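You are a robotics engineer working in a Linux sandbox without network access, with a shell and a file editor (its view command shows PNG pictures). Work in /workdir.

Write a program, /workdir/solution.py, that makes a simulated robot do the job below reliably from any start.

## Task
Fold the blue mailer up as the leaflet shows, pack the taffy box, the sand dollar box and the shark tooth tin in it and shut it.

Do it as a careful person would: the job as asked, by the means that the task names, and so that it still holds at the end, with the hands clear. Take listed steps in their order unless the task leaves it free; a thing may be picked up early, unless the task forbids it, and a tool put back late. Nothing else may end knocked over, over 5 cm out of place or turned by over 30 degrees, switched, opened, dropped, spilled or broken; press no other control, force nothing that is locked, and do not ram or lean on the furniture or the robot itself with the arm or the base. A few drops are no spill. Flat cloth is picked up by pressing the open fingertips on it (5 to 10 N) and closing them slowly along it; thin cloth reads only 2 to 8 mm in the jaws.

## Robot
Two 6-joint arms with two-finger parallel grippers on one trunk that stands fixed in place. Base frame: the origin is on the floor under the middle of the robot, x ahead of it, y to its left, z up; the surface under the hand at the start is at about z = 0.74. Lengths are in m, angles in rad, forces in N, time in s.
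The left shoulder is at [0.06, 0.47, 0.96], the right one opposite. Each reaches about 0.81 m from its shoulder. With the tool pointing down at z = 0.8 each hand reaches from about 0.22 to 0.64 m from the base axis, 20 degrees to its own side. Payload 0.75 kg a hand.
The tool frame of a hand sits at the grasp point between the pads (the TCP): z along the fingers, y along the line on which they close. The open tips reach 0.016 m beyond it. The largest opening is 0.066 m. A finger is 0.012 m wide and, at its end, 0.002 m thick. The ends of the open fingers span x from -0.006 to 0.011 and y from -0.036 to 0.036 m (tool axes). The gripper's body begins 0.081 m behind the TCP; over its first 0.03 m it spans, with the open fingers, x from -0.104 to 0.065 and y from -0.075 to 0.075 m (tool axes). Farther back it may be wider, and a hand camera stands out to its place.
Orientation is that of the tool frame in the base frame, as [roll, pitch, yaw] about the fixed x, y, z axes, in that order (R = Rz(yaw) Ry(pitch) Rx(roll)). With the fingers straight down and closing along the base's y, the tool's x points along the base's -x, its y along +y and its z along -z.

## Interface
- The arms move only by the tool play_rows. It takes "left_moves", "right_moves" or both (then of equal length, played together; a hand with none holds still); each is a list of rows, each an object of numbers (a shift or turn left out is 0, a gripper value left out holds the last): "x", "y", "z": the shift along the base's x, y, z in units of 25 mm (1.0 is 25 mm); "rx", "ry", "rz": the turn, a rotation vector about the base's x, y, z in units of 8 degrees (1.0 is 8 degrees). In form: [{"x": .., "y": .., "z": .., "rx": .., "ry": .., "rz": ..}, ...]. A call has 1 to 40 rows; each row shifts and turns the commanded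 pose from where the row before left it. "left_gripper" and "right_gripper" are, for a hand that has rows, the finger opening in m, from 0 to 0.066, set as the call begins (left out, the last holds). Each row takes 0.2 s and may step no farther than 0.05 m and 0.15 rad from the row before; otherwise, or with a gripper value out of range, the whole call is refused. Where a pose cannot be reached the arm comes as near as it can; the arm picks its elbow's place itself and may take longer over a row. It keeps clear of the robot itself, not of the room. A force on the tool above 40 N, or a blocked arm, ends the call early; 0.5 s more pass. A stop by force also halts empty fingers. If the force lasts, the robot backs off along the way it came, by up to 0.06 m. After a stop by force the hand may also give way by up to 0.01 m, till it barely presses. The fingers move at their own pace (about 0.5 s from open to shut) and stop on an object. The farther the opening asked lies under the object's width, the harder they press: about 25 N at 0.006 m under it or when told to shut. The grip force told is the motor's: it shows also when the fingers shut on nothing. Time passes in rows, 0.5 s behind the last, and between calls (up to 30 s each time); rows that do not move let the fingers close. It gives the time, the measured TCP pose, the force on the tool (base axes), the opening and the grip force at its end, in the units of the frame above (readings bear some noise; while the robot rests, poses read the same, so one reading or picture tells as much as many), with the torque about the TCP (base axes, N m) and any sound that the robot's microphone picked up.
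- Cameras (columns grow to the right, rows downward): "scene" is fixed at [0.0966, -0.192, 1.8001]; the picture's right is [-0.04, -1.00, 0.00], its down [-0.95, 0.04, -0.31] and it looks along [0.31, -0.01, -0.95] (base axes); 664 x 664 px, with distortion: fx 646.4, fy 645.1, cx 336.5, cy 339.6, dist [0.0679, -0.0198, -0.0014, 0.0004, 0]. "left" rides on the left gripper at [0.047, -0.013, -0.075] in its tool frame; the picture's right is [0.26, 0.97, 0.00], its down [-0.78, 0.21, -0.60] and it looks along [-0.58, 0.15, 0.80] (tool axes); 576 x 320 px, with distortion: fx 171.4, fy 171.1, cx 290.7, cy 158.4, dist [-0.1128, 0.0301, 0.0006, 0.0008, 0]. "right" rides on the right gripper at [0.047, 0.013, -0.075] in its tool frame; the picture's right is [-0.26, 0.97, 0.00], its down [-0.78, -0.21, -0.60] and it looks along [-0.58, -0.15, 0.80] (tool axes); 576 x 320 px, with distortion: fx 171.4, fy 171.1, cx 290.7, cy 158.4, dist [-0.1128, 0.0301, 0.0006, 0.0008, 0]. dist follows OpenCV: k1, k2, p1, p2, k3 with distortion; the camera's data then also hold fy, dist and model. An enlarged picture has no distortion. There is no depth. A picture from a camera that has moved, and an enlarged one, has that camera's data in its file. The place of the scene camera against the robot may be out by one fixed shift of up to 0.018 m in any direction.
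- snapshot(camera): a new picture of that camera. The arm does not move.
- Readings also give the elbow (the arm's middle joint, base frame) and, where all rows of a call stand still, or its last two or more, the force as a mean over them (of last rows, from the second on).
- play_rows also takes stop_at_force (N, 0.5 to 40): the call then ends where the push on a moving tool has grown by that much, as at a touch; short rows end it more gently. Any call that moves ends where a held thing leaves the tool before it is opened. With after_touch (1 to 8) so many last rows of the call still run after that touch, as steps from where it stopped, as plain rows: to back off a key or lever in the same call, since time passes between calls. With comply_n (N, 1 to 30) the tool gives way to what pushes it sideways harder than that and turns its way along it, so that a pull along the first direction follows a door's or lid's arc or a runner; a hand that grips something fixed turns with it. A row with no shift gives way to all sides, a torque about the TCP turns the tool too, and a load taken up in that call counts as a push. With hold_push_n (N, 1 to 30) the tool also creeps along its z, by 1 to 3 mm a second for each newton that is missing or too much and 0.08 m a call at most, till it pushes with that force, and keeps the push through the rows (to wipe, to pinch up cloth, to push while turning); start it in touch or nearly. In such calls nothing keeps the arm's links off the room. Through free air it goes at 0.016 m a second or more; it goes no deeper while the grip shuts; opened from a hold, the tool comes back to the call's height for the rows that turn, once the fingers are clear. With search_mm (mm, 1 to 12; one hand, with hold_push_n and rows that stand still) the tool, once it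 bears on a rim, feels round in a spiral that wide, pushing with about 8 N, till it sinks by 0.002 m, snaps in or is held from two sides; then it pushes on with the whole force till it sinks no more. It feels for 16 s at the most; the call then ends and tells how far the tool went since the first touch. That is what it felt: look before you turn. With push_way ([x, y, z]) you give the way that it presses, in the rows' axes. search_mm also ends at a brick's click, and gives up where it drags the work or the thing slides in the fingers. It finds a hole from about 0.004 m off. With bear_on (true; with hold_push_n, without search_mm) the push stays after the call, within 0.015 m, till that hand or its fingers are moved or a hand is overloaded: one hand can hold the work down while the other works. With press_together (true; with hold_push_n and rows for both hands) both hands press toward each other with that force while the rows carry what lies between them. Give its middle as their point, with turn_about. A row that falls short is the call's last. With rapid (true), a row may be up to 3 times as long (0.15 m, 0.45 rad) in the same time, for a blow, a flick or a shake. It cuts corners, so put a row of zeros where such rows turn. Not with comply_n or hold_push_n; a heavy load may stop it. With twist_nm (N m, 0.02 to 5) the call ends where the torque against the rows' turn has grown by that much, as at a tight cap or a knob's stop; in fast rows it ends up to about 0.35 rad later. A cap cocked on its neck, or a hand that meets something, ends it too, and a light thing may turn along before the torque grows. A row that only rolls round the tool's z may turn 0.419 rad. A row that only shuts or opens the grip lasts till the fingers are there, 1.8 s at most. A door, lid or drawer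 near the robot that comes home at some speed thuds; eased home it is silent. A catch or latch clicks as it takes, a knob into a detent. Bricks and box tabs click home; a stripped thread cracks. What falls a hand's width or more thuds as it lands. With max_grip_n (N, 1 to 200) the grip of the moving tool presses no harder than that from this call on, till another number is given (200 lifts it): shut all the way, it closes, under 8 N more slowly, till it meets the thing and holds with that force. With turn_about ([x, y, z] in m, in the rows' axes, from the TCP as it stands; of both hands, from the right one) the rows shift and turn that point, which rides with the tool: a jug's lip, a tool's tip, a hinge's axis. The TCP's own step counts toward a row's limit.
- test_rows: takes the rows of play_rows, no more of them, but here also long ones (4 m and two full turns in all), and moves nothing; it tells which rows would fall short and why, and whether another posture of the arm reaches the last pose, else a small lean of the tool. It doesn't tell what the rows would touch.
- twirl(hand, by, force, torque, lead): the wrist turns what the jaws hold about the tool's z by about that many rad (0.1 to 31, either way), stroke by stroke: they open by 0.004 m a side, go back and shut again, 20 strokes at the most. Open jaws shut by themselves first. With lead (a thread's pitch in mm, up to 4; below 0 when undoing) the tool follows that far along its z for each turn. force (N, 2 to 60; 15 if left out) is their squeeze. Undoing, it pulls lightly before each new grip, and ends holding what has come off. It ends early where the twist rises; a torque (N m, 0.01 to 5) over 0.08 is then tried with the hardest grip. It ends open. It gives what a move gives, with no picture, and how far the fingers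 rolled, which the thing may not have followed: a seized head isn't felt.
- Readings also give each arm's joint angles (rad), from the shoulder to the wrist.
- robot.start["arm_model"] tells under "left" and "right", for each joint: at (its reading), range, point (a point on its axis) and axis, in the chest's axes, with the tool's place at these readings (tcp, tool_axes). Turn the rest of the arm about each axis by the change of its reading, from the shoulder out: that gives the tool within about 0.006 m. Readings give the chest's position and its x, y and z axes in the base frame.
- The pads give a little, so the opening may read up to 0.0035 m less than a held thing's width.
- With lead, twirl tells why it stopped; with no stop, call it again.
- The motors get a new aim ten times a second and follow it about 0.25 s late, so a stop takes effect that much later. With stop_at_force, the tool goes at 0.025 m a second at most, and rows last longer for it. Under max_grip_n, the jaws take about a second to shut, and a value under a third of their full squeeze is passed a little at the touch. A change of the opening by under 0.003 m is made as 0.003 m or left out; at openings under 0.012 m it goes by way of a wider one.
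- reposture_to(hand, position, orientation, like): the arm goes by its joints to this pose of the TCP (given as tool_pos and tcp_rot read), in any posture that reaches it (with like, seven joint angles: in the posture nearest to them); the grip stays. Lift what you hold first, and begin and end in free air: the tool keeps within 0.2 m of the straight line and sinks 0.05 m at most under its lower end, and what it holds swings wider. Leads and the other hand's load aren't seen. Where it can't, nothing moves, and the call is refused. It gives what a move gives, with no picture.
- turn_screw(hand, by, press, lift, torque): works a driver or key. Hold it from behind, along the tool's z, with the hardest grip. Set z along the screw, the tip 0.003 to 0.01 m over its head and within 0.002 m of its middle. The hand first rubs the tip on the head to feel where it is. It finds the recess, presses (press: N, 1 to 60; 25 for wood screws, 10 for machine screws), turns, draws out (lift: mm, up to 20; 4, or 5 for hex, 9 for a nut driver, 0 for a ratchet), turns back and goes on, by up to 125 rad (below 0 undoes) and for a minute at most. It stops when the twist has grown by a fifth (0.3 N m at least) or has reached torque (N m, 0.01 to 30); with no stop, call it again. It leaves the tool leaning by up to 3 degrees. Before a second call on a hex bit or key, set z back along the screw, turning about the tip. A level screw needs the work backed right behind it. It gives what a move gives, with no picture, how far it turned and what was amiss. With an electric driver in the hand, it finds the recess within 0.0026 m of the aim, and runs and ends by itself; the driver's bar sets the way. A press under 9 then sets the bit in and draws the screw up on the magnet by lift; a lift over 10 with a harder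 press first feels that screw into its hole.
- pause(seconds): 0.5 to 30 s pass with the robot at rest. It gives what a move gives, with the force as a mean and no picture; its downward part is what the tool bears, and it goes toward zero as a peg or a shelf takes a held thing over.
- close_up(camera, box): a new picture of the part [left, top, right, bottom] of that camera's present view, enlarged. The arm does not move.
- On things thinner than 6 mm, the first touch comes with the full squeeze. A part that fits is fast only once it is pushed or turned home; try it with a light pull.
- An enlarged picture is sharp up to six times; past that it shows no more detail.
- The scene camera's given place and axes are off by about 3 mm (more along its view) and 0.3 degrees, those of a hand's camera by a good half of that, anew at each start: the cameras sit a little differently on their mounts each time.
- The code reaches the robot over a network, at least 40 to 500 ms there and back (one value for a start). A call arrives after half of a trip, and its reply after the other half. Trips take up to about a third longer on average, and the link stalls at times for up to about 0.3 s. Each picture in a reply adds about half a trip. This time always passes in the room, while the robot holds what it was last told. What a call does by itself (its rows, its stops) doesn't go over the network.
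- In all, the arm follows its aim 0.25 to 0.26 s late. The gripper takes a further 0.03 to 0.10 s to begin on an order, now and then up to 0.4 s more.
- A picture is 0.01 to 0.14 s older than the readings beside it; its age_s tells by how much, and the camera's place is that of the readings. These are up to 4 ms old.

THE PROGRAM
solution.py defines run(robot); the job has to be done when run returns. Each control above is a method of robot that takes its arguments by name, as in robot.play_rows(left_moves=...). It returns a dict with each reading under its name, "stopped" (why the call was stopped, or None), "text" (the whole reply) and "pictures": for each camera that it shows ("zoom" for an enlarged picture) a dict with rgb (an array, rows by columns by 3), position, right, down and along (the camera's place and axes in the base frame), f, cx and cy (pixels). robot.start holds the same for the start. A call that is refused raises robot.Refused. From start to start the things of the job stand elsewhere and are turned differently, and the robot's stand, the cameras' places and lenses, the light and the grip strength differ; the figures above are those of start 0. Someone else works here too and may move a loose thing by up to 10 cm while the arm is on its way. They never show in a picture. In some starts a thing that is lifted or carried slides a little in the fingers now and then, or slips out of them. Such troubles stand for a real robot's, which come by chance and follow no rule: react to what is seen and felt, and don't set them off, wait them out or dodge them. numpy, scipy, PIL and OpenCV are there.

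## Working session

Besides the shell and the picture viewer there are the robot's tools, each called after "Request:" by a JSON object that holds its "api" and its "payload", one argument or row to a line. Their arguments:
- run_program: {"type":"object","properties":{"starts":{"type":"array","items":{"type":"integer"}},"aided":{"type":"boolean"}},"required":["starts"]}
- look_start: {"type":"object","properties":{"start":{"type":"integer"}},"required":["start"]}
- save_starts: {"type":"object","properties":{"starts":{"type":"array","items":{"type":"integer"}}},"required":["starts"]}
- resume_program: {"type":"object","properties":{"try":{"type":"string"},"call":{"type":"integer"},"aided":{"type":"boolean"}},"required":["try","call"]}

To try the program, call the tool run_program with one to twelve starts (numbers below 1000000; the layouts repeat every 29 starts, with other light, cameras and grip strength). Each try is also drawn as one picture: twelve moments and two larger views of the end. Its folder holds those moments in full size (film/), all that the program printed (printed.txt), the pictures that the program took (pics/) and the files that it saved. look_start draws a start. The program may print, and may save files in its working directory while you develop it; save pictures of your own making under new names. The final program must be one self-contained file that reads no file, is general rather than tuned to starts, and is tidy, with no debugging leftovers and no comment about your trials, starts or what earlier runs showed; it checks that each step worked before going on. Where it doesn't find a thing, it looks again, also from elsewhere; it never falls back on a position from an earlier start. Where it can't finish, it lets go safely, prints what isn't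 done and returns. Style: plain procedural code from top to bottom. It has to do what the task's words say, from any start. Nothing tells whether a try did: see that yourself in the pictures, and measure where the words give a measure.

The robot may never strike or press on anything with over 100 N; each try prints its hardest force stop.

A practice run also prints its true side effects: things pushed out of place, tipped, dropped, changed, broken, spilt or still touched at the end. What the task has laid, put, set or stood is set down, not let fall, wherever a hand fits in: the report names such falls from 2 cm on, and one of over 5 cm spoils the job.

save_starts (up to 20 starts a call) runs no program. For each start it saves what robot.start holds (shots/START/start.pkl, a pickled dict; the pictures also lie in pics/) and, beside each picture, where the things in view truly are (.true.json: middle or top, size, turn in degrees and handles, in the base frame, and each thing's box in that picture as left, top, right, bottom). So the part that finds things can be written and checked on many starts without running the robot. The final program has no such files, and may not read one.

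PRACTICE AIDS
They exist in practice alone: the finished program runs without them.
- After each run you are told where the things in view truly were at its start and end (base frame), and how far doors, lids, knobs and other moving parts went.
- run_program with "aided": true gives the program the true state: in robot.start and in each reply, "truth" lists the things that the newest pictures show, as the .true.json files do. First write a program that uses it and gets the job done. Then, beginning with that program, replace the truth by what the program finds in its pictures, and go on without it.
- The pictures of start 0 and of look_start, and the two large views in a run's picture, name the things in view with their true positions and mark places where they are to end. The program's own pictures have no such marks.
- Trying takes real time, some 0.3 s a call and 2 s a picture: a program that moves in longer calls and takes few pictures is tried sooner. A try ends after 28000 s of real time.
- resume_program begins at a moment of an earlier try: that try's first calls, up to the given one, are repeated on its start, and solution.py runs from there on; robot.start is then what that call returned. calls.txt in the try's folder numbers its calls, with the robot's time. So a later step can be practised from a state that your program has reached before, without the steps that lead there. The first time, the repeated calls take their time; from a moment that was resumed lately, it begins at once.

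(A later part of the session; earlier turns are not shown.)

```bash
cd /workdir && cat find.py && cat start.py && cat items.py
```

```text
TAFFY, SAND, TIN = "taffy box", "sand dollar box", "shark tooth tin"
ITEMS = {TAFFY: np.array([0.110, 0.045]), SAND: np.array([0.052, 0.052]), TIN: np.array([0.053, 0.053])}
THICK = 0.016
REGION = grid(around(0.47, 0.32, 0.008), around(0, 0.6, 0.008))


def coloured(view):
    """The corrected view with maps of the items' colours, which are judged against that of the wood."""
    view = corrected(view)
    colour = np.log(cv2.GaussianBlur(view["rgb"], (0, 0), 0.7).astype(np.float32) + 5)
    pixels = project(view, np.c_[REGION, np.full(len(REGION), TABLE)])
    pixels = pixels[lookup(view["tone"], pixels) < -0.13].astype(int)
    wood = np.median(colour[pixels[:, 1], pixels[:, 0]], 0) if len(pixels) > 20 else np.log([185, 155, 110])
    red, light, blue = np.moveaxis(colour - wood, 2, 0)
    red, blue = red - light, blue - light
    view["yellow"] = ramp(0.3 * np.minimum(light, 0) - blue, 0.08, 0.2) * ramp(red, -0.16, -0.1)
    view["pink"] = ramp(blue, 0.2, 0.32) * ramp(red, -0.1, -0.03) * ramp(light, -0.9, -0.6)
    view["cream"] = ramp(light, 0.1, 0.25) * ramp(blue, 0.06, 0.14)
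    view["slate"] = ramp(blue, 0.15, 0.28) * ramp(red, -0.08, -0.16) * ramp(light, 0.3, 0.1)
    view["solid"] = np.maximum(view["yellow"], ramp(blue, 0.1, 0.3))
    view["wood"] = (1 - view["yellow"]) * ramp(blue, 0.2, 0.12) * ramp(red, -0.12, -0.07)
    return view


def ring(radius, height, corners=False):
    angles = np.radians(np.arange(0, 360, 15))
    points = np.c_[np.cos(angles), np.sin(angles)]
    if corners:
        points /= np.abs(points).max(1, keepdims=True)
    return np.c_[points * radius, np.full(len(points), height)]


def item_marks(name, base=0):
    """The marks of an item's top."""
    marks = [({TAFFY: "pink", SAND: "cream", TIN: "yellow"}[name], ring(0.014, base + THICK), 1)]
    return marks + [("slate", ring(0.0255, base + THICK), 1.3)] * (name == SAND)


def find_item(name, views, places):
    """Place and yaw of an item that lies on the table at one of these places, or None."""
    half, corners = ITEMS[name] / 2, name != TIN
    for _ in range(3):
        marks = item_marks(name) + [("wood", ring(np.linalg.norm(half) + 0.01, THICK / 2), 1.1)]
        score, place, _ = best_place(views, marks, places, [0])
        if score < 0.3:
            return None
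        places = places[np.linalg.norm(places - place[:2], axis=1) > 0.04]
        yaws = {TAFFY: range(0, 180, 10), SAND: range(0, 90, 10), TIN: [0]}[name]
        for reach, step, margin in ((half[0] - 0.01, 0.004, 0.005), (0.004, 0.001, 0.002)):
            points = np.concatenate([ring(half + side * margin, height, corners)
                                     for side in (-1, 1) for height in (0, THICK)])
            marks = [("pink" if name == TAFFY else "solid", points, np.repeat([2, -2], len(points) // 2))]
            score, place, yaw = best_place(views, marks, square(place, reach, step), yaws)
            yaws = around(yaw, 8 * corners, 2)
        if score > 0.1:
            return place, yaw
    return None


def begin(robot):
    S.update(robot=robot, reply=robot.start, arm={}, adrift=set(SIDE), heard=[], angles={}, items={},
             error={"left": np.zeros(18), "right": np.zeros(18), "scene": np.zeros(6)})
    S["scene"] = as_view("scene", robot.start["pictures"]["scene"])
    for hand in SIDE:
        rest_here(hand, read_pose(hand))


def lookout(hand, lean=30):
    """High over the hand's own side of the table, with its camera turned toward the middle."""
    s = SIDE[hand]
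    R = aim(heading(-90 * s, 90 - lean), (0, s, 0))
    return np.array([0.39, 0.36 * s, 1.16]) + 0.2 * R[:, 2], R


def withdraw(lean=30):
    glide({hand: lookout(hand, lean) for hand in SIDE}, grip={hand: OPEN for hand in SIDE})


def survey(leans=(-14, 10, 30)):
    views = []
    for lean in leans:
        withdraw(lean)
        wait(0.5)
        views += [hand_view(hand) for hand in SIDE]
    return views + [scene_view(np.array([0.44, 0, TABLE]), 1.1)]


def close_views(hand):
    """Views of the flat blank from poses of the hand that are spread widely."""
    s, random, views = SIDE[hand], np.random.default_rng(1), []
    middle = np.clip(S["box"][0] + S["box"][1] @ (0, 0.04, 0), (0.36, -0.06, 0), (0.4, 0.06, 1))
    while len(views) < 9:
        p = middle + random.uniform((-0.08, 0.04 * s - 0.1, 0.06), (0.08, 0.04 * s + 0.1, 0.13))
        lean = np.radians(random.uniform(0, 40)) * heading(random.uniform(0, 360), 0)
        R = rot(lean) @ about("z", -s * random.uniform(-15, 85)) @ DOWN
        q = inverse(hand, p, R)
        if q[2] > 0.3 and 0.45 < q[4] < 2 and abs(q[3]) < 1.4 and abs(q[5]) < 2.3 and 0.28 < p[0] - 0.2 * R[0, 2] < 0.5:
            glide({hand: (p, R)})
            wait(0.5)
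            views.append(hand_view(hand))
    glide({hand: lookout(hand)})
    return views


def find_blank():
    """Find the blank and calibrate the arms and the cameras on it."""
    for _ in range(3):
        views = survey()
        S["box"] = search_mailer([corrected(view) for view in views], (0.38, 0), 0.25, range(-180, 180, 15))
        if len(calibrate(views, (0.03, 0.025, 0.02, 0.012, 0.008, 0.005))[0]) < 300:
            continue
        for hand in SIDE:
            rest_here(hand, S["arm"][hand]["command"])
            views += close_views(hand)
        keep('cal', views)  #dev
        miss, matches = calibrate(views, (0.03, 0.025, 0.02, 0.015, 0.012, 0.008, 0.005, 0.003, 0.003))
        for hand in SIDE:
            rest_here(hand, S["arm"][hand]["command"])
        S['gauge'] = flat_truth(S['robot'].T)[0] - S['box'][0] if S['robot'].T else 0  #dev
        log('cal', offby(), np.median(miss).round(2), (miss > 1.5).mean().round(3), sorted(len(m[0]) for m in matches)[:5])  #dev
        if np.median(miss) < 0.55 and sum(len(match[0]) < 30 for match in matches) <= 3:
            return views[:7]
    raise GiveUp("finding the blank")


def strain(hand, p, R):
    """How ill a pose suits the arm; over 1 it is out of bounds."""
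    q = inverse(hand, p, R)
    wrist = p - 0.2 * R[:, 2]
    return max(np.linalg.norm(wrist - shoulder(hand)) / 0.588, abs(q[3]) / 2.2, abs(q[5]) / 2.85, q[4] / 2.1,
               1.25 - q[4], 0.22 / max(np.linalg.norm(wrist[:2] - shoulder(hand)[:2]), 0.01), 0.21 / max(wrist[0], 0.01))


def grasp_pose(place, R, height=0.0):
    return place + (height + 0.006) * UP - R @ SHUT_TIP / 1000, R


def choose_grasp(hand, place, yaws, tilts):
    """Of the axes that can reach an item, those that are upright and keep the hand on its near side; or None."""
    corners = np.array([(0, 75, -85), (0, -75, -85), (65, 0, -80), (-104, 0, -95)]) / 1000
    best = (np.inf, None)
    for yaw, tilt in grid(yaws, tilts):
        R = about("z", yaw) @ about("y", -tilt) @ DOWN
        if max(strain(hand, *grasp_pose(place, R, height)) for height in (0, 0.07)) < 1:
            cost = abs(tilt) + 4 * abs(inverse(hand, *grasp_pose(place, R))[5]) \
                + 600 * max(0, place[0] + (corners @ R[0]).max() - 0.54)
            best = min(best, (cost, R, tilt), key=lambda grasp: grasp[0])
    return best[1:]


def locate(name):
    for leans in ((-14, 10, 30), (-25, 0, 20, 42)):
        if S["items"].get(name) is None:
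            views = [coloured(view) for view in survey(leans)]
            S["items"][name] = find_item(name, views, REGION)
    if S["items"][name] is None:
        raise Upset(name + " is not on the table")
    return S["items"][name]


def hand_for(place):
    return "left" if place[1] > 0 else "right"


def look_closely(name, hand):
    """Look at an item from just above it; true if it still lies where it was taken to lie."""
    place, yaw = S["items"][name]
    wait(0.5)
    view = hand_view(hand)
    keep(name[:4], [view])  #dev
    found = S["items"][name] = find_item(name, [coloured(view)], square(place, 0.12, 0.006))
    log(' ', name, 'seen', found and ((found[0] - place) * 1e3).round(), itemoff(name))  #dev
    return found is not None and np.linalg.norm(found[0] - place) < 0.025


def pull_nearer(name, hand):
    """Press on an item that lies too far off to be grasped, and slide it toward the shoulder."""
    way = unit((shoulder(hand) - S["items"][name][0]) * (1, 1, 0))
    R = aim(-way - UP, UP)
    pose = lambda d, height, force=0: (*grasp_pose(S["items"][name][0] + d * way, R, THICK - 0.005 + height),
                                       force * (0.5 * way * (d > 0) - UP))
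    glide({hand: pose(0, 0.05)}, grip={hand: OPEN})
    if look_closely(name, hand):
        move({hand: [pose(0, 0.015), pose(0, 0.008), pose(0, 0.008)]}, grip={hand: 0})
        trim(hand)
        move({hand: [pose(0, 0), pose(0, 0, 3), pose(0.01, 0, 3), pose(0.08, 0, 3), pose(0.08, 0.003)]}, step=0.008)
        S["items"][name] = S["items"][name][0] + 0.075 * way, S["items"][name][1]
    rise(hand)


def check_held(name, hand):
    if not -0.006 < S["reply"][hand + "_grip_width"] - ITEMS[name][1] < 0.004:
        raise Upset(name + " is not in the fingers")


def pick(name, tilts):
    """Take an item off the table; tilts gives, for a hand, the leans of the tool that will do."""
    for _ in range(6):
        place, yaw = locate(name)
        hand = hand_for(place)
        yaws = yaw + np.arange(0, 360, {TAFFY: 180, SAND: 90, TIN: 15}[name])
        R, *tilt = choose_grasp(hand, place, yaws, tilts(hand))
        if R is None:
            pull_nearer(name, hand)
            continue
        glide({hand: grasp_pose(place, R, 0.07)}, grip={hand: OPEN})
        if not look_closely(name, hand):
            continue
        place, now = S["items"].pop(name)
        period = 180 if name == TAFFY else 90
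        twist = (now - yaw + period / 2) % period - period / 2
        if abs(twist) > 20:
            S["items"][name] = place, now
            continue
        R = about("z", twist) @ R
        move({hand: [grasp_pose(place, R, 0.022)]})
        trim(hand)
        move({hand: [grasp_pose(place, R)]}, step=0.008)
        move({hand: [grasp_pose(place, R)] * 6}, grip={hand: 0}, max_grip_n=9)
        show('gripped', hand)  #dev
        check_held(name, hand)
        move({hand: [grasp_pose(place, R, 0.028)]}, step=0.012)
        check_held(name, hand)
        return hand, R, tilt[0], place
    raise Upset(name + " can't be grasped")


def parking_place(name, hand, views, were):
    """A bare spot of the table on that hand's side, out of the way of the folding."""
    half, s = ITEMS[name].max() / 2, SIDE[hand]
    places = np.c_[REGION, np.full(len(REGION), TABLE)]
    places = places[(s * places[:, 1] > 0.15) & (np.linalg.norm(places - shoulder(hand), axis=1) < 0.62)]
    spots = places[:, None] + np.r_[ring(half + 0.02, 0), ring(half / 2, 0)]
    bare = np.max([lookup(view["wood"], project(view, spots)) for view in views], 0)
    for other, place in were.items():
        bare = np.maximum(bare, np.linalg.norm(spots - place, axis=2) < ITEMS[other].max() / 2 + 0.025)
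    in_lane = np.minimum(0.4 + half - s * places[:, 1], 0.09 + half - np.abs(places[:, 0] - 0.375))
    in_sweep = 0.3 + half - np.linalg.norm(places[:, :2] - WORK[:2], axis=1)
    cost = 4 * (1 - bare.mean(1)) + 10 * np.maximum(0, np.maximum(in_lane, in_sweep)) \
        + np.linalg.norm(places[:, :2] - (0.37, 0.42 * s), axis=1)
    for other, found in S["items"].items():
        if found is not None and other != name:
            cost += 30 * np.maximum(0, half + ITEMS[other].max() / 2 + 0.045 - np.linalg.norm(places - found[0], axis=1))
    return places[cost.argmin()]


def park(name, views, were):
    """Set an item aside, so that there is room to fold."""
    hand, R, tilt, _ = pick(name, lambda hand: range(-35, 36, 5))
    place = parking_place(name, hand, views, were)
    yaws = {TAFFY: (0, 180), SAND: (0, 90, 180, 270), TIN: range(0, 360, 30)}[name]
    R = choose_grasp(hand, place, yaws, [tilt])[0]
    glide({hand: grasp_pose(place, R, 0.03)})
    check_held(name, hand)
    move({hand: [grasp_pose(place, R, 0.01)]})
    trim(hand)
    move({hand: [(*grasp_pose(place, R), -UP)]}, step=0.004)
    move({hand: [grasp_pose(place, R)] * 2}, grip={hand: OPEN}, max_grip_n=200)
    move({hand: [grasp_pose(place, R, 0.07)]})
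    S["items"][name] = place, yaw_of(about("z", -90) @ R[:, [1, 0, 2]])
    if not look_closely(name, hand):
        raise Upset(name + " is not where it was put")
    glide({hand: lookout(hand)})


def pack(name):
    """Lay the taffy box on the mailer's floor, the two small things side by side on it."""
    u, base = {TAFFY: (0, 3), SAND: (-29, 19), TIN: (29, 19)}[name]
    far = lambda hand: np.linalg.norm((at((u, 0, 0), DOWN)[0] - shoulder(hand))[:2]) - 0.572
    hand, R, tilt, _ = pick(name, lambda hand: [-np.clip(300 * far(hand), 0, 15)])
    s = -SIDE[hand]
    R = about("z", 90 - 90 * s) @ about("y", -tilt) @ DOWN
    rise(hand, 0.05)
    glide({hand: at((180 * s, -50, 83), R)})
    move({hand: [at((u, -50, 80), R), at((u, -20, 71), R), at((u, -8, base + 26), R)]}, step=0.02)
    check_held(name, hand)
    trim(hand)
    move({hand: [at((u, -3, base + 10), R), at((u, -2, base + 7), R)]}, step=0.005)
    show('down', hand)  #dev
    opening = min(OPEN, S["reply"][hand + "_grip_width"] + 0.007)
    move({hand: [at((u, -2, base + 8), R)] * 3}, grip={hand: opening}, max_grip_n=200)
    move({hand: [at((u, -3, base + 20), R), at((u, -15, 66), R), at((u, -50, 80), R), at((180 * s, -50, 95), R)]}, step=0.015)
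    log(' ', name, truthof(name))  #dev


def slide_blank(goal):
    """Press on two spots of the flat blank and slide it to a pose."""
    centre, M = S["box"]
    spin = rotvec(goal[1] @ M.T)
    spots = np.array([(0, -85, 3), (0, 100, 3), (0, 170, 3)]
                     + [(s * u, v, 3) for s in (-1, 1) for u, v in ((120, 0), (105, -80), (105, 80), (60, 150))]) / 1000
    paths = {}
    for hand, s in SIDE.items():
        spot = spots[np.linalg.norm(spots @ (rot(spin / 2) @ M).T - (0, 0.13 * s, 0), axis=1).argmin()]
        R = aim(heading(-70 * s, 65), -UP)
        track = np.array([centre + t * (goal[0] - centre) + rot(t * spin) @ M @ spot for t in np.linspace(0, 1, 9)])
        paths[hand] = [(p - R @ (0.008, 0, 0.015), R, 2 * way / max(np.linalg.norm(way), 0.001) - 3 * UP)
                       for p, way in zip(track, np.gradient(track, axis=0))]
    glide({hand: raised(path[0], 0.06) for hand, path in paths.items()}, grip={hand: 0 for hand in SIDE})
    move({hand: [raised(path[0], 0.008)] for hand, path in paths.items()})
    trim(*SIDE)
    move({hand: [path[0][:2], (*path[0][:2], -3 * UP)] for hand, path in paths.items()})
    slip = {hand: (where(hand)[0] - path[0][0]) * (1, 1, 0) for hand, path in paths.items()}
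    move({hand: [(p + slip[hand], R, push) for p, R, push in path] for hand, path in paths.items()}, step=0.012)
    S["box"] = goal
    for _ in range(3):
        miss = {hand: (path[-1][0] + slip[hand] - where(hand)[0]) * (1, 1, 0) for hand, path in paths.items()}
        if max(map(np.linalg.norm, miss.values())) < 0.004:
            break
        now = {hand: S["arm"][hand]["goal"] for hand in SIDE}
        move({hand: [(p + miss[hand], R, push)] for hand, (p, R, push) in now.items()}, step=0.006)
    move({hand: [raised(where(hand), 0.003), raised(where(hand), 0.06)] for hand in SIDE})
```

```bash
cd /workdir && cat fold.py && cat lid.py
```

```text
def pry(hand, hinge, out, radius, side, force, lift, degrees, bow=0):
    """Raise a flat flap by the friction of a fingertip on its edge, till its crease keeps some of the bend."""
    o = np.array([*out, 0.0])
    R, tip = chisel(np.degrees(np.arctan2(-o[1], -o[0])), 80, side), rear_tip(side, OPEN)
    edge = np.array([*hinge, 0]) + radius * o
    glide({hand: at(edge + 6 * o + 50 * UP, R, tip)}, grip={hand: OPEN})
    move({hand: [at(edge + 6 * o + 7 * UP, R, tip)]})
    trim(hand)
    move({hand: [at(edge + 5 * o, R, tip, -k * UP) for k in (1, 4, 1.5)]
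          + [at(edge, R, tip, -2 * UP - 7 * k * o) for k in (0.3, 0.7, 1)]}, step=0.004)
    move({hand: [on_flap(hinge, out, degrees * t, radius - bow * t * t, R, tip, min(1, 0.3 + 2 * t) * lift,
                         min(force, 8 + 16 * t)) for t in (0, 0.12, 0.25, 0.4, 0.55, 0.7, 0.85, 1)]}, step=0.012)
    show('pried', hand, tip)
    wait(1.5)
    top = tip_at(hand, tip)
    move({hand: [at(top, R, tip), at(top + 15 * o, R, tip), at(edge + 14 * o + 25 * UP, R, tip)]})
    show('let go', hand, tip)


def slip_under(hand, hinge, out, radius, side, depth):
    """Bring the rear fingertip under the raised edge of a flap."""
    o = np.array([*out, 0.0])
    R, tip = chisel(np.degrees(np.arctan2(-o[1], -o[0])), 45, side), rear_tip(side, 0.036)
    edge = np.array([*hinge, 2.5]) + radius * o
    move({hand: [at(edge + 14 * o + 18 * UP, R, tip), at(edge + 9 * o + 4 * UP, R, tip)]}, grip={hand: 0.036})
    trim(hand)
    move({hand: [at(edge + 5 * o, R, tip), at(edge - 4 * o, R, tip), at(edge - depth * o + UP, R, tip, -2 * o)]}, step=0.004)
    show('under', hand, tip)
    return tip


def fold_front(front, back):
    s = SIDE[front]
    hinge, out = (22 * s, -51.5), (0, -1)
    hold(back, (22 * s, 32, 3), chisel(-90, 50, s), 17)
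    look()
    pry(front, hinge, out, 58, -s, 13, 4.5, 35)
    tip = slip_under(front, hinge, out, 58, -s, 8)
    R = chisel(90, 50, -s)
    move({front: [on_flap(hinge, out, b, 51, R, tip, 4, np.interp(b, (0, 60, 100, 130), (5, 0, 0, 1.2)),
                          np.interp(b, (0, 50), (5, 1.5))) for b in range(15, 140, 10)]
          + [on_flap(hinge, out, 143, 51, R, tip, 8, 2), on_flap(hinge, out, 146, 51, R, tip, 11, 3)]}, step=0.012)
    show('over', front, tip)
    wait(9)
    show('held', front, tip)
    move({front: [on_flap(hinge, out, b, 51, R, tip) for b in (125, 105, 85, 65)] + [at((22 * s, -95, 75), R, tip)]}, step=0.02)
    show('back', front, tip)
    rise(back, 0.1, 0.05)
    rise(front)


def fold_back(front, back):
    s = SIDE[front]
    hinge, out = (0, 51.5), (0, 1)
    hold(front, (0, -15, 3), chisel(90, 82, -s), 17, 0.09)
    move({front: [at((0, -15, 3), chisel(90, e, -s), push=-17 * UP) for e in (74, 66, 58, 50)]})
    show('leant', front)
    look()
    pry(back, hinge, out, 208.8, s, 9, 1.25, 27, 3)
    tip = slip_under(back, hinge, out, 208.8, s, 12)
    lean = lambda elevation: chisel(-90, elevation, s)
    move({back: [on_flap(hinge, out, b, r, lean(e), tip, 1.8, 2) for b, r, e in
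                 ((5, 193, 45), (12, 185, 40), (20, 180, 38), (35, 180, 38), (50, 180, 48), (65, 180, 60), (78, 180, 64))]})
    show('up', back, tip)
    wait(1)
    move({back: [on_flap(hinge, out, b, r, lean(e), tip) for b, r, e in ((60, 185, 55), (46, 195, 46), (44, 235, 44))]})
    show('off', back, tip)
    move({back: [at((0, 270, 70), lean(28))]}, grip={back: 0})
    move({back: [at((0, 170, 50), lean(25))]})
    move({back: [on_flap(hinge, out, b, r, lean(25), force=f) for b, r, f in
                 ((42, 125, 2), (55, 115, 3), (68, 100, 3), (76, 54, 5), (92, 52, 7))]}, step=0.02)
    show('up', back)
    move({back: [on_flap(hinge, out, b, 52, lean(e), force=f, inward=f / 8) for b, e, f in
                 ((105, 27, 7), (118, 30, 10), (130, 35, 12), (140, 40, 15), (146, 42, 16))]}, step=0.012)
    show('over', back)
    wait(8)
    show('held', back)
    move({back: [on_flap(hinge, out, b, 50, lean(27), force=f) for b, f in ((130, 6), (110, 2), (90, 0), (70, 0))]
          + [at((0, 170, 45), lean(25)), at((0, 250, 60), lean(25))]}, step=0.02)
    show('back', back)
    move({front: [at((0, -15, 3), chisel(90, e, -s), push=-8 * UP) for e in (60, 70, 82)]})
    show('upright', front)
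    rise(front, 0.09)
    look()


def carry(hand, goal, side):
    """Take the mailer by its front wall and slide it to a pose."""
    wall = S['tang']['F']
    R, point = chisel(90, min(wall, 84), side), arc((-30 * side, -51.5), (0, -1), 32, wall)
    glide({hand: raised(at(point, R), 0.06)}, grip={hand: 0.04})
    move({hand: [raised(at(point, R), 0.01)]})
    trim(hand)
    move({hand: [at(point, R)]})
    jaws(hand, 0, 12)
    show('gripped',hand)
    centre, M = S["box"]
    spin, path = rotvec(goal[1] @ M.T), []
    for t in np.linspace(0, 1, 9):
        S["box"] = centre + t * (goal[0] - centre), rot(t * spin) @ M
        path.append(raised(at(point, R), 0.001))
    move({hand: path + [at(point, R)]}, step=0.02, turn=0.09)
    show('carried',hand)
    jaws(hand, 0.04)
    move({hand: [raised(at(point, R), 0.11)]})


def on_ear(s, end, wall, degrees, R, force, height=14):
    a = np.radians(degrees)
    along, across = np.array([s * np.cos(a), 0, np.sin(a)]), np.array([-s * np.sin(a), 0, np.cos(a)])
    Q = about("x", end * wall)
    point = np.array([0, end * 51.5, 1.5]) + Q @ (np.array([s * 84.8, end * height, 0]) + 36 * along - 2.5 * across)
    return at(point, R, push=force * Q @ across)


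def fold_ears(hand):
    s = -SIDE[hand]
    azimuth = 90 + 90 * s
    glide({hand: at((170 * s, 0, 90), chisel(azimuth, 45, s))}, grip={hand: 0})
    hold(OTHER[hand], (35 * s, -3, 3), about("x", 6) @ chisel(azimuth + 180, 62, s), 17, 0.08)
    for end in (-1, 1):
        lean = lambda b: about("x", 14 - 3 * end) @ chisel(azimuth - s * end * np.interp(b, (60, 150), (0, 15)), 46, s)
        move({hand: [at((160 * s, 0, 35), lean(0)), at((160 * s, end * 95, 22), lean(0)), on_ear(s, end, 80, -58, lean(0), 0)]})
        trim(hand)
        move({hand: [on_ear(s, end, 80, b, lean(b), np.interp(b, (-5, 15), (0, 2.5)), np.interp(b, (55, 95, 146), (12, 19, 10)))
                     for b in (-30, -5, 15, 35, 55, 75, 95, 115, 132, 146)]}, step=0.012)
        show('ear', hand)
        wait(2)
        move({hand: [on_ear(s, end, 80, b, lean(b), 0, 10) for b in (130, 105, 80, 60)]}, step=0.02)
        show('back', hand)
    move({hand: [at((160 * s, 20, 70), lean(0))]})


def on_inner(s, roll, radius, R, tip, force, v=0):
    top, a = np.radians(min(roll, 90)), np.radians(roll)
    along, across = np.array([-s * np.sin(a), 0, np.cos(a)]), np.array([-s * np.cos(a), 0, -np.sin(a)])
    hinge = np.array([s * (88.3 - 6.8 * np.sin(top)), v, 59.5 + 6.8 * np.cos(top)])
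    return at(hinge + radius * along - 2 * across, R, tip, force * across)


def right_walls(hand):
    """Push the front and the back wall upright again, while the other hand holds the mailer."""
    s = -SIDE[hand]
    R = about("x", 15) @ chisel(90 + 90 * s, 44, s)
    move({hand: [at((145 * s, -60, 40), R), at((110 * s, -88, 32), R), at((72 * s, -85, 30), R)]})
    move({hand: [at((72 * s, -66, 30), R), at((72 * s, -58, 30), R, push=(0, 2, 0))]}, step=0.008)
    show('front', hand)
    Q = about("x", 8) @ chisel(90 + 100 * s, 35, s)
    move({hand: [at((74 * s, -75, 30), R), at((140 * s, -75, 45), R), at((160 * s, 30, 100), Q), at((155 * s, 135, 110), Q),
                 at((104 * s, 135, 110), Q)]})
    move({hand: [at((104 * s, 64, 110), Q)]}, step=0.015)
    show('back', hand)
    move({hand: [at((104 * s, 105, 110), Q), at((165 * s, 105, 110), Q), at((180 * s, 20, 90), Q)]})
    show('done', hand)


def fold_side(hand, height):
    s, other = -SIDE[hand], OTHER[hand]
    lean = lambda elevation: about("x", np.interp(elevation, (45, 66), (0, 16))) @ chisel(90 + 90 * s, elevation, s)
    hold(other, (-12 * s, -5, 3), about("x", 6) @ chisel(270 + 90 * s, 66, s), 17, height)
    look()
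    hinge, out = (88.3 * s, -22), (s, 0)
    pry(hand, (146.3 * s, -22), out, 62.5, s, 9, 2.9, 44, 0.5)
    tip = slip_under(hand, hinge, out, 120.5, s, 12)
    move({hand: [on_flap(hinge, out, b, r, lean(e), tip, 2) for b, r, e in
                 ((8, 106, 45), (20, 102, 42), (35, 100, 40), (50, 100, 40), (65, 100, 45), (80, 100, 50), (98, 100, 55))]}, step=0.02)
    show('up', hand, tip)
    move({hand: [on_flap(hinge, out, b, r, lean(e), tip) for b, r, e in ((80, 106, 50), (60, 108, 45), (45, 112, 42), (38, 140, 42))]})
    tip = rear_tip(-s, 0.048)
    move({hand: [at((205 * s, 0, 70), lean(50), tip), at((170 * s, 0, 62), lean(50), tip)]}, grip={hand: 0.048})
    trim(hand)
    move({hand: [on_flap((88.3 * s, 0), out, b, r, lean(50), tip, 2) for b, r in ((45, 90), (60, 84), (75, 80), (85, 80))]})
    show('o85', hand, tip); ckpt('O'+hand[0])
    for roll, r, e in ((30, 15, 50), (55, 15, 55), (80, 15, 60), (102, 16, 66)):
        move({hand: [on_inner(s, roll, r, lean(e), tip, 7)]}, step=0.015); show('roll%d'%roll, hand, tip)
    rise(other, 0.05, 0.1)
    for roll, r, e, f in ((108, 26, 78, 5), (114, 38, 90, 4), (122, 43, 90, 3), (130, 48, 90, 3)):
        move({hand: [on_inner(s, roll, r, lean(e), tip, f)]}, step=0.015); show('roll%d'%roll, hand, tip)
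    ckpt('R'+hand[0])
    move({hand: [at((u * s, 0, w), lean(90), push=-2 * UP) for u, w in ((70, 27), (76, 25), (82, 22), (85, 20), (85, 18), (85, 18))]},
         grip={hand: 0}, max_grip_n=24)
    show('pinch', hand)
    seat_tab(hand, lean(90))


def seat_tab(hand, R):
    """Squeeze the rolled wall, then draw the eased fingers down it till the tab clicks into its slot."""
    s = -SIDE[hand]
    S["heard"].clear()
    for _ in range(3):
        jaws(hand, 0); fine('hard', hand, hand[0])
        move({hand: [at((85 * s, 0, 17), R, push=-k * UP) for k in (6, 12, 17)]}, step=0.005); fine('push', hand, hand[0])
        move({hand: [at((85 * s, 0, 16), R, push=-17 * UP)] * 8}, grip={hand: 0.0052}); fine('eased', hand, hand[0])
        move({hand: [at((85 * s, 0, 14), R)]})
        jaws(hand, 0.024); fine('open', hand, hand[0])
        if any("click" in line for line in S["heard"]):
            break
        move({hand: [at((85 * s, 0, 17), R)]})
    move({hand: [at((85 * s, 0, 100), R)]}, grip={hand: 0.04})
    show('off', hand)


LID_HINGE = np.array([0, 52.5, 59.5])


def spoke(degrees):
    """Direction in the mailer's frame, counted from backward over upward to forward."""
    return np.array([0, np.cos(np.radians(degrees)), np.sin(np.radians(degrees))])


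def hold_floor(hand):
    s = SIDE[hand]
    hold(hand, (20 * s, -8, 3), about("x", 8) @ chisel(90 - 90 * s, 70, s), 17, 0.085)


def crease_tuck(hand, lid):
    s = -SIDE[hand]

    def pose(u, lid, tuck, force=0):
        point = LID_HINGE + 99.6 * spoke(lid) + 22 * spoke(lid + tuck) + [u * s, 0, 0]
        return at(point, aim((-s, 0, 0), spoke(lid + tuck)), push=-force * spoke(lid + 90))

    glide({hand: pose(150, lid, 0)}, grip={hand: 0.05})
    move({hand: [pose(80, lid, 0)]})
    trim(hand)
    move({hand: [pose(59, lid, 0)]}, step=0.01)
    jaws(hand, 0); show('pinched', hand)
    move({hand: [pose(59, lid + min(b / 4, 4), b, min(b / 8, 2)) for b in range(0, 121, 10)]}); show('rolled', hand)
    wait(2)
    move({hand: [pose(59, lid + 2, b) for b in range(110, 59, -10)]}); show('back', hand)
    jaws(hand, 0.02)
    move({hand: [pose(130, lid + 2, 60)]}); show('off', hand)


def fold_wing(hand, lid):
    s = -SIDE[hand]
    u = np.array([s, 0, 0])

    def pose(wing, force, tilt, d=33):
        w, normal = np.radians(wing), spoke(lid + tilt + 90)
        along, across = np.cos(w) * u + np.sin(w) * normal, np.cos(w) * normal - np.sin(w) * u
        R = about("x", 10) @ chisel(90 + 90 * s + s * np.interp(wing, (0, 90, 165), (15, 0, -20)), 28, s)
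        point = LID_HINGE + 77 * u + 39 * spoke(lid + tilt) + d * along - (2 + 4 * abs(np.cos(w))) * across
        return at(point, R, push=force * across)

    glide({hand: pose(-20, 0, -10, 100)}, grip={hand: 0})
    move({hand: [pose(-25, 0, 0, 40)]})
    trim(hand)
    for a in ((0, 1, 0), (18, 5, 10), (40, 5, 9), (65, 5, 6), (90, 5, 1), (110, 5, -5), (130, 5, -12), (150, 6, -18), (160, 5, -20)):
        move({hand: [pose(*a)]}, step=0.012); show('wing%d'%a[0], hand)
    wait(3); show('held', hand)
    move({hand: [pose(*a) for a in ((145, 3, -15), (120, 1, -8), (95, 0, -3), (70, 0, 0), (50, 0, 0, 70))]}, step=0.02); show('off', hand)


def hold_wall(hand):
    """Press on a side wall with one fingertip; the other lies against its outer face."""
    s = -SIDE[hand]
    R, tip = about("x", 8) @ chisel(90 + 90 * s, 45, s), (3, s * 4.5, 15.5)
    pose = lambda u, w, force=0: at((u * s, 0, w), R, tip, (-0.08 * force * s, 0, -force))
    glide({hand: pose(110, 110)}, grip={hand: 0.009})
    move({hand: [pose(98, 66)]})
    trim(hand)
    move({hand: [pose(90, 64), pose(82, 64)] + [pose(82, 61, force) for force in (0, 3, 7, 12, 18)]}, step=0.004)
    show('holding', hand, tip)


def on_tuck(lid, tuck, radius, R, tip, gap, force=0, drag=0):
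    along, across = spoke(lid + tuck), spoke(lid + tuck + 90)
    return at(LID_HINGE + 99.6 * spoke(lid) + radius * along - gap * across, R, tip, force * across - drag * along)


def lower_lid(hand, lid):
    """Shut the lid with its tuck flap outside: the wings go in and the lid's crease takes a set."""
    s = -SIDE[hand]
    lean = lambda b: about("x", np.interp(b, (60, 150), (-25, 5))) @ chisel(90 + 90 * s, np.interp(b, (60, 150), (32, 72)), s)
    pose = lambda b, force: at(LID_HINGE + np.interp(b, (60, 130), (92, 85)) * spoke(b)
                               - np.interp(b, (60, 130), (12, 3)) * spoke(b + 90), lean(b), push=force * spoke(b + 90))
    p, R, _ = pose(lid - 10, 0)
    glide({hand: (p - 0.1 * R[:, 2], R)}, grip={hand: 0})
    move({hand: [(p, R)]})
    for part in ((lid, 80, 95), (105, 112, 120), (130, 145), (160, 175)):
        move({hand: [pose(b, 3) for b in part]}, step=0.015); show('lid%d'%part[-1], hand)
    wait(5)
    move({hand: [pose(b, 0) for b in (160, 145, 130, 115, 100)]}, step=0.02); show('up', hand)
    rise(hand, 0.03, 0.1)


def tuck_in(hand, lid, tuck):
    """The lower finger bends the tuck flap in behind the front wall; the upper one then presses the lid home."""
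    s = SIDE[hand]
    R, tip, upper = chisel(90 - 12 * s, 68, -s), rear_tip(-s, 0.057), rear_tip(s, 0.057)
    pose = lambda lid, tuck, *push: on_tuck(lid, tuck, 37, R, tip, 2, *push)
    glide({hand: pose(lid - 16, tuck)}, grip={hand: 0.057})
    move({hand: [pose(lid - 6, tuck)]})
    trim(hand)
    for a in ((lid + 2, tuck, 0.5), (135, 76, 3, 1), (138, 90, 5, 1), (141, 103, 6.5), (143, 116, 7.5), (150, 116, 7, -1), (157, 114, 6, -2)):
        move({hand: [pose(*a)]}, step=0.012); show('tuck%d/%d'%a[:2], hand, tip)
    for v, w, force in ((-2, 82, 3), (-12, 80, 4), (-20, 72, 5), (-22, 64, 6), (-22, 59, 7)):
        move({hand: [at((0, v, w), R, upper, -force * UP)]}, step=0.008); show('lid%d'%w, hand, upper)
    wait(6); show('held', hand, upper)
    rise(hand, 0.08); show('off', hand)
```

```bash
cd /workdir && cat dry.py && cat e21.py && cat geo.py | head -120
```

```text
# dry run of solution.py on an ideal robot: reports joint limits, reach, hand-to-hand gaps.  usage: python3 dry.py [ckpt]
import sys,os,pickle,numpy as np
os.makedirs('/tmp/dry',exist_ok=True); src=open('/workdir/solution.py').read(); geo=open('/workdir/geo.py').read(); os.chdir('/tmp/dry'); open('log.txt','w').close()
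G={}; exec(src,G)
if 'hand_shape' not in G: exec(geo,G)
from scipy.spatial.transform import Rotation
class Fake:
    Refused=RuntimeError
    def __init__(s): s.start={}; s.ready=False; s.t=0; s.n=0
    def init(s,S):
        s.S=S; s.cmd={h:S['arm'][h]['command'] for h in G['SIDE']}; s.q={h:S['arm'][h]['q'].copy() for h in G['SIDE']}; s.base=dict(S['reply']); s.w={h:s.base[h+'_grip_width'] for h in G['SIDE']}; s.start=s.reply()
    def reply(s):
        r=dict(s.base,stopped=None)
        for h,sg in G['SIDE'].items():
            p,R=G['forward'](h,s.q[h]); q=s.q[h].copy(); q[[0,3,5]]*=-sg
            r[h+'_tool_pos']=p; r[h+'_tcp_rot']=Rotation.from_matrix(R).as_euler('xyz'); r[h+'_joint angles']=np.insert(q,2,0); r[h+'_grip_width']=s.w[h]
        return r
    def check(s,bad,hs):
        for h in hs:
            q=s.q[h]; p,R=s.cmd[h]; d=np.linalg.norm(p-.2*R[:,2]-G['shoulder'](h))
            for i in range(6):
                if not [-3.05,-1.81,0.035,-3.05,-1.83,-3.05][i]+.1<q[i]<[3.05,1.22,3.10,3.05,2.19,3.05][i]-.1: bad[h[0]+' q%d'%(i+1)]=int(np.degrees(q[i]))
            if abs(q[4])<.2: bad[h[0]+' q5~0']=int(np.degrees(q[4]))
            if d>.592: bad[h[0]+' reach']=round(d,3)
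        P={h:G['true_pose'](h,s.q[h]) for h in G['SIDE']}; sh={h:G['placed'](G['hand_shape'](h,s.w[h]),*P[h]) for h in P}
        if np.linalg.norm(P['left'][0]-P['right'][0])<.3:
            g=G['gap'](*sh.values())
            if g[0]*1e3<bad.get('gap',(8,))[0]: bad['gap']=(int(g[0]*1e3),g[1])
        for h in hs:
            X=np.concatenate([x for n,(x,e) in sh[h].items() if n[0]!='f'])
            if X[:,2].min()<.748: bad[h[0]+' low']=int((X[:,2].min()-.74)*1e3)
            if X[:,0].min()<.18 and abs(P[h][0][1])<.3: bad[h[0]+' xmin']=int(X[:,0].min()*1e3)
            if s.S.get('dryA'):
                g=G['gap']({k:v for k,v in sh[h].items() if k[0]!='f'},G['box_shape'](s.S['dryA'],s.S['box']))
                if g[0]*1e3<bad.get(h[0]+' box',(4,))[0]: bad[h[0]+' box']=(int(g[0]*1e3),g[1])
    def play_rows(s,**k):
        hs=[h for h in G['SIDE'] if h+'_moves' in k]; bad={}; n=len(k[hs[0]+'_moves']); s.t+=.2*n+.7; s.n+=1
        for h in hs: s.w[h]=k.get(h+'_gripper',s.w[h])
        for i in range(n):
            for h in hs:
                r=k[h+'_moves'][i]; p,R=s.cmd[h]; s.cmd[h]=p+.025*np.array([r.get(a,0) for a in 'xyz']),G['rot'](np.radians(8)*np.array([r.get('r'+a,0) for a in 'xyz']))@R
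                s.q[h]=G['inverse'](h,*s.cmd[h],near=s.q[h])
            s.check(bad,hs)
        for h in hs:
            a=s.S['arm'][h]; s.q[h]=s.q[h]+G['lag'](h,s.q[h],np.zeros(6))
        if bad:
            import traceback; st=[f.name+':'+str(f.lineno) for f in traceback.extract_stack() if f.name not in('<module>','play_rows','g','move')]
            print(s.n,st[-2:],bad)
        return s.reply()
    def reposture_to(s,hand,position,orientation,like):
        s.cmd[hand]=np.array(position),Rotation.from_euler('xyz',orientation).as_matrix(); s.q[hand]=G['inverse'](hand,*s.cmd[hand]); s.t+=3; return s.reply()
    def snapshot(s,camera): raise SystemExit('snapshot at call %d time %.0f'%(s.n,s.t))
    def pause(s,seconds): s.t+=seconds; return s.reply()
    def close_up(s,**k): return dict(truth=s.base.get('truth',[]),pictures={'zoom':{'rgb':np.zeros((4,4,3),np.uint8)}})
F=Fake(); r0=G['restore']
def restore(robot,path): r0(robot,path); robot.init(G['S'])
G['give']=lambda *a:np.zeros(6); G['restore']=restore; G['truebox']=lambda *a,**k:None
G['run'](F); print('dry: calls',F.n,'time %.0f'%F.t)
import time
def run(robot):
    begin(Counted(robot)); t0=time.time()
    for h in SIDE: swing(h,*lookout(h,12))
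    views=survey(); S['box']=search_mailer([corrected(v) for v in views],np.array([.38,0]),.2,range(-180,180,15)); log('search',offby())
    miss,m=calibrate(views,(.03,.025,.02,.012,.008,.005,.003,.003)); log('cal1',offby(),np.median(miss).round(2),[len(x[0]) for x in m])
    for h in SIDE: views+=close_views(h)
    keep('cal',views)
    miss,m=calibrate(views,(.03,.025,.02,.015,.012,.008,.005,.003,.003)); log('cal2',offby(),np.median(miss).round(2),(miss>1.5).mean().round(3),[len(x[0]) for x in m])
    for h in SIDE: e=S['error'][h]; log(h,np.degrees(e[:6]).round(1),(e[6:9]*1e3).round(1),np.degrees(e[9:12]).round(2),(e[12:15]*1e3).round(1),np.degrees(e[15:]).round(2)); rest_here(h,S['arm'][h]['command'])
    log('scene',S['error']['scene']*1e3)
    for name in ITEMS:
        t=S['robot'].T.get(name)
        if not t: log('no',name); continue
        g=grasps(name,np.array(t['centre'][:2]),t['yaw'])
        if not g: log('no grasp',name,t['centre']); continue
        _,h,R=g[0]; p=np.r_[t['centre'][:2],TABLE+.005]-R@[.003,0,.015]
        glide({h:(p+.07*UP,R)}); keep(name[:4],[hand_view(h)]); glide({h:lookout(h)}); log(name,h,np.degrees(np.arccos(-R[2,2])).round())
    ckpt('cal'); log('real time',time.time()-t0)
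# offline geometry: hand hulls, clearance
from scipy.spatial import ConvexHull
def _box(x,y,z): return np.array([[a,b,c] for a in x for b in y for c in z],float)
def hand_parts(hand,w):
    o=w*500; P={}
    for s,n in ((1,'f+'),(-1,'f-')):
        P[n]=np.r_[_box((-2,9),(s*o,s*(o+1.5)),(16,)),_box((-18,24),(s*(o+3),s*(o+23)),(-33,)),_box((-28,30),(s*(o+6),s*(o+31)),(-62,-78))]
    P['rail']=_box((-30,30),(-75,75),(-81,-111))
    y=-13*SIDE[hand]; P['cam']=_box((30,65),(y-12,y+12),(-72,-105))
    P['dummy']=np.r_[_box((-104,-60),(-22,22),(-88,-125)),_box((-30,),(-22,22),(-110,-150))]
    P['wrist']=_box((-30,30),(-35,35),(-111,-235))
    return {k:v/1000 for k,v in P.items()}
def _dense(V):
    H=ConvexHull(V); E={tuple(sorted((s[i],s[(i+1)%3]))) for s in H.simplices for i in range(3)}
    return np.concatenate([V[a]+np.linspace(0,1,max(2,int(np.linalg.norm(V[a]-V[b])/.006)))[:,None]*(V[b]-V[a]) for a,b in E]),H.equations
_C={}
def hand_shape(hand,w):
    k=(hand,round(w,3))
    if k not in _C: _C[k]={n:_dense(V) for n,V in hand_parts(hand,w).items()}
    return _C[k]
def placed(shape,p,R):
    return {n:(X@R.T+p,np.c_[E[:,:3]@R.T,E[:,3]-E[:,:3]@R.T@p]) for n,(X,E) in shape.items()}
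def gap(A,B):
    best=(9,'')
    for a,(X,E) in A.items():
        for b,(Y,F) in B.items():
            if np.linalg.norm(X.mean(0)-Y.mean(0))>.3: continue
            d=min((X@F[:,:3].T+F[:,3]).max(1).min(),(Y@E[:,:3].T+E[:,3]).max(1).min())
            if d<best[0]: best=(d,a+'/'+b)
    return best
def panels(A):
    """convex panels (mailer frame, m) for hinge angles A (dev short names)"""
    out={}
    def add(n,T,poly): out[n]=np.array([T[0]@np.array([u,v,w])+T[1] for u,v in poly for w in (0,3)])/1000
    def turn(T,axis,pivot,deg):
        R=about(axis,deg); c=np.array(pivot,float); return T[0]@R,T[0]@(c-R@c)+T[1]
    I=(np.eye(3),np.zeros(3)); g=lambda k:A.get(k,0); rect=lambda a,b,c,d:[(a,c),(b,c),(b,d),(a,d)]
    add('base',I,rect(-88,88,-51.5,51.5))
    F=turn(I,'x',(0,-51.5,1.5),-g('F')); add('F',F,rect(-85,85,-109.5,-51.5))
    B=turn(I,'x',(0,51.5,1.5),g('B')); add('B',B,rect(-85,85,51.5,109.5))
    L=turn(B,'x',(0,109.5,1.5),g('Lid')); add('Lid',L,rect(-77,77,109.5,209.1))
    K=turn(L,'x',(0,209.1,1.5),g('Tuck')); add('Tuck',K,[(-72,209),(72,209),(72,242),(55,260),(-55,260),(-72,242)])
    for s,n in ((1,'r'),(-1,'l')):
        m=lambda poly:[(s*u,v) for u,v in poly]
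        ear=[(84.8,54.7),(128,54.7),(131.8,58.8),(131.8,91.2),(107,105.8),(84.8,107.3)]
        add(n+'BE',turn(B,'y',(s*84.8,0,1.5),-s*g(n+'BE')),m(ear)); add(n+'FE',turn(F,'y',(s*84.8,0,1.5),-s*g(n+'FE')),m([(u,-v) for u,v in ear]))
        add(n+'W',turn(L,'y',(s*77,0,1.5),-s*g(n+'W')),m([(77,112),(92.5,116.5),(109,131),(125.6,154.5),(125.6,185),(77,202.5)]))
        O=turn(I,'y',(s*88.3,0,1.5),-s*g(n+'O')); add(n+'O',O,m(rect(88.3,146.3,-53,53)))
        T=turn(O,'y',(s*146.3,0,1.5),-s*g(n+'T')); add(n+'T',T,m(rect(146.3,153.1,-49,49)))
        N=turn(T,'y',(s*153.1,0,1.5),-s*g(n+'I')); add(n+'I',N,m([(153.1,-49),(208.8,-45.5),(208.8,45.5),(153.1,49)]))
    return out
def box_shape(A,box): return placed({n:_dense(V) for n,V in panels(A).items()},*box)
def draw(shapes,centre,views=((0,0),(90,0),(0,90)),size=420,span=.6):
    ims=[]
    for az,el in views:
        C=about('x',90-el).T@about('z',az).T@centre[1].T; im=np.full((size,size,3),255,np.uint8); Fs=[]
        for sh,col in shapes:
            for n,(X,E) in sh.items():
                Y=(X-centre[0])@C.T; Fs.append((Y[:,2].mean(),cv2.convexHull(np.int32(np.c_[Y[:,0],-Y[:,1]]*size/span+[size/2,size*(.5 if el>60 else .75)])),col))
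        for _,H,col in sorted(Fs,key=lambda f:f[0]):
            o=im.copy(); cv2.fillPoly(o,[H],col); im=cv2.addWeighted(o,.5,im,.5,0); cv2.polylines(im,[H],True,(0,0,0),1)
        ims.append(im)
    return np.hstack(ims)
def judge(poses,A=None,skip=()):
    """poses {hand:(p,R,width)} -> text with joints and clearances (mm)"""
    sh={h:placed(hand_shape(h,v[2]),v[0],v[1]) for h,v in poses.items()}; t=[]
    for h,v in poses.items():
        q=inverse(h,v[0],v[1]); d=np.linalg.norm(v[0]-.2*v[1][:,2]-shoulder(h))
        X=np.concatenate([x for n,(x,e) in sh[h].items() if n[0]!='f'])
        s='%s q=%s reach %.3f low %.0f xmin %.0f'%(h[0],np.degrees(q).round().astype(int),d,(X[:,2].min()-.74)*1e3,X[:,0].min()*1e3)
        if A is not None:
            g=gap(sh[h],{k:x for k,x in box_shape(A,S['box']).items() if k not in skip and k!='base'}); s+=' box %.0f %s'%(g[0]*1e3,g[1])
        t.append(s)
    if len(sh)==2: g=gap(*sh.values()); t.append('hands %.0f %s'%(g[0]*1e3,g[1]))
    return ' | '.join(t)
def picture(poses,A,**k):
    return draw([(placed(hand_shape(h,v[2]),v[0],v[1]),(80,80,255) if h=='left' else (80,200,80)) for h,v in poses.items()]+[(box_shape(A,S['box']),(220,150,60))],S['box'],**k)
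```

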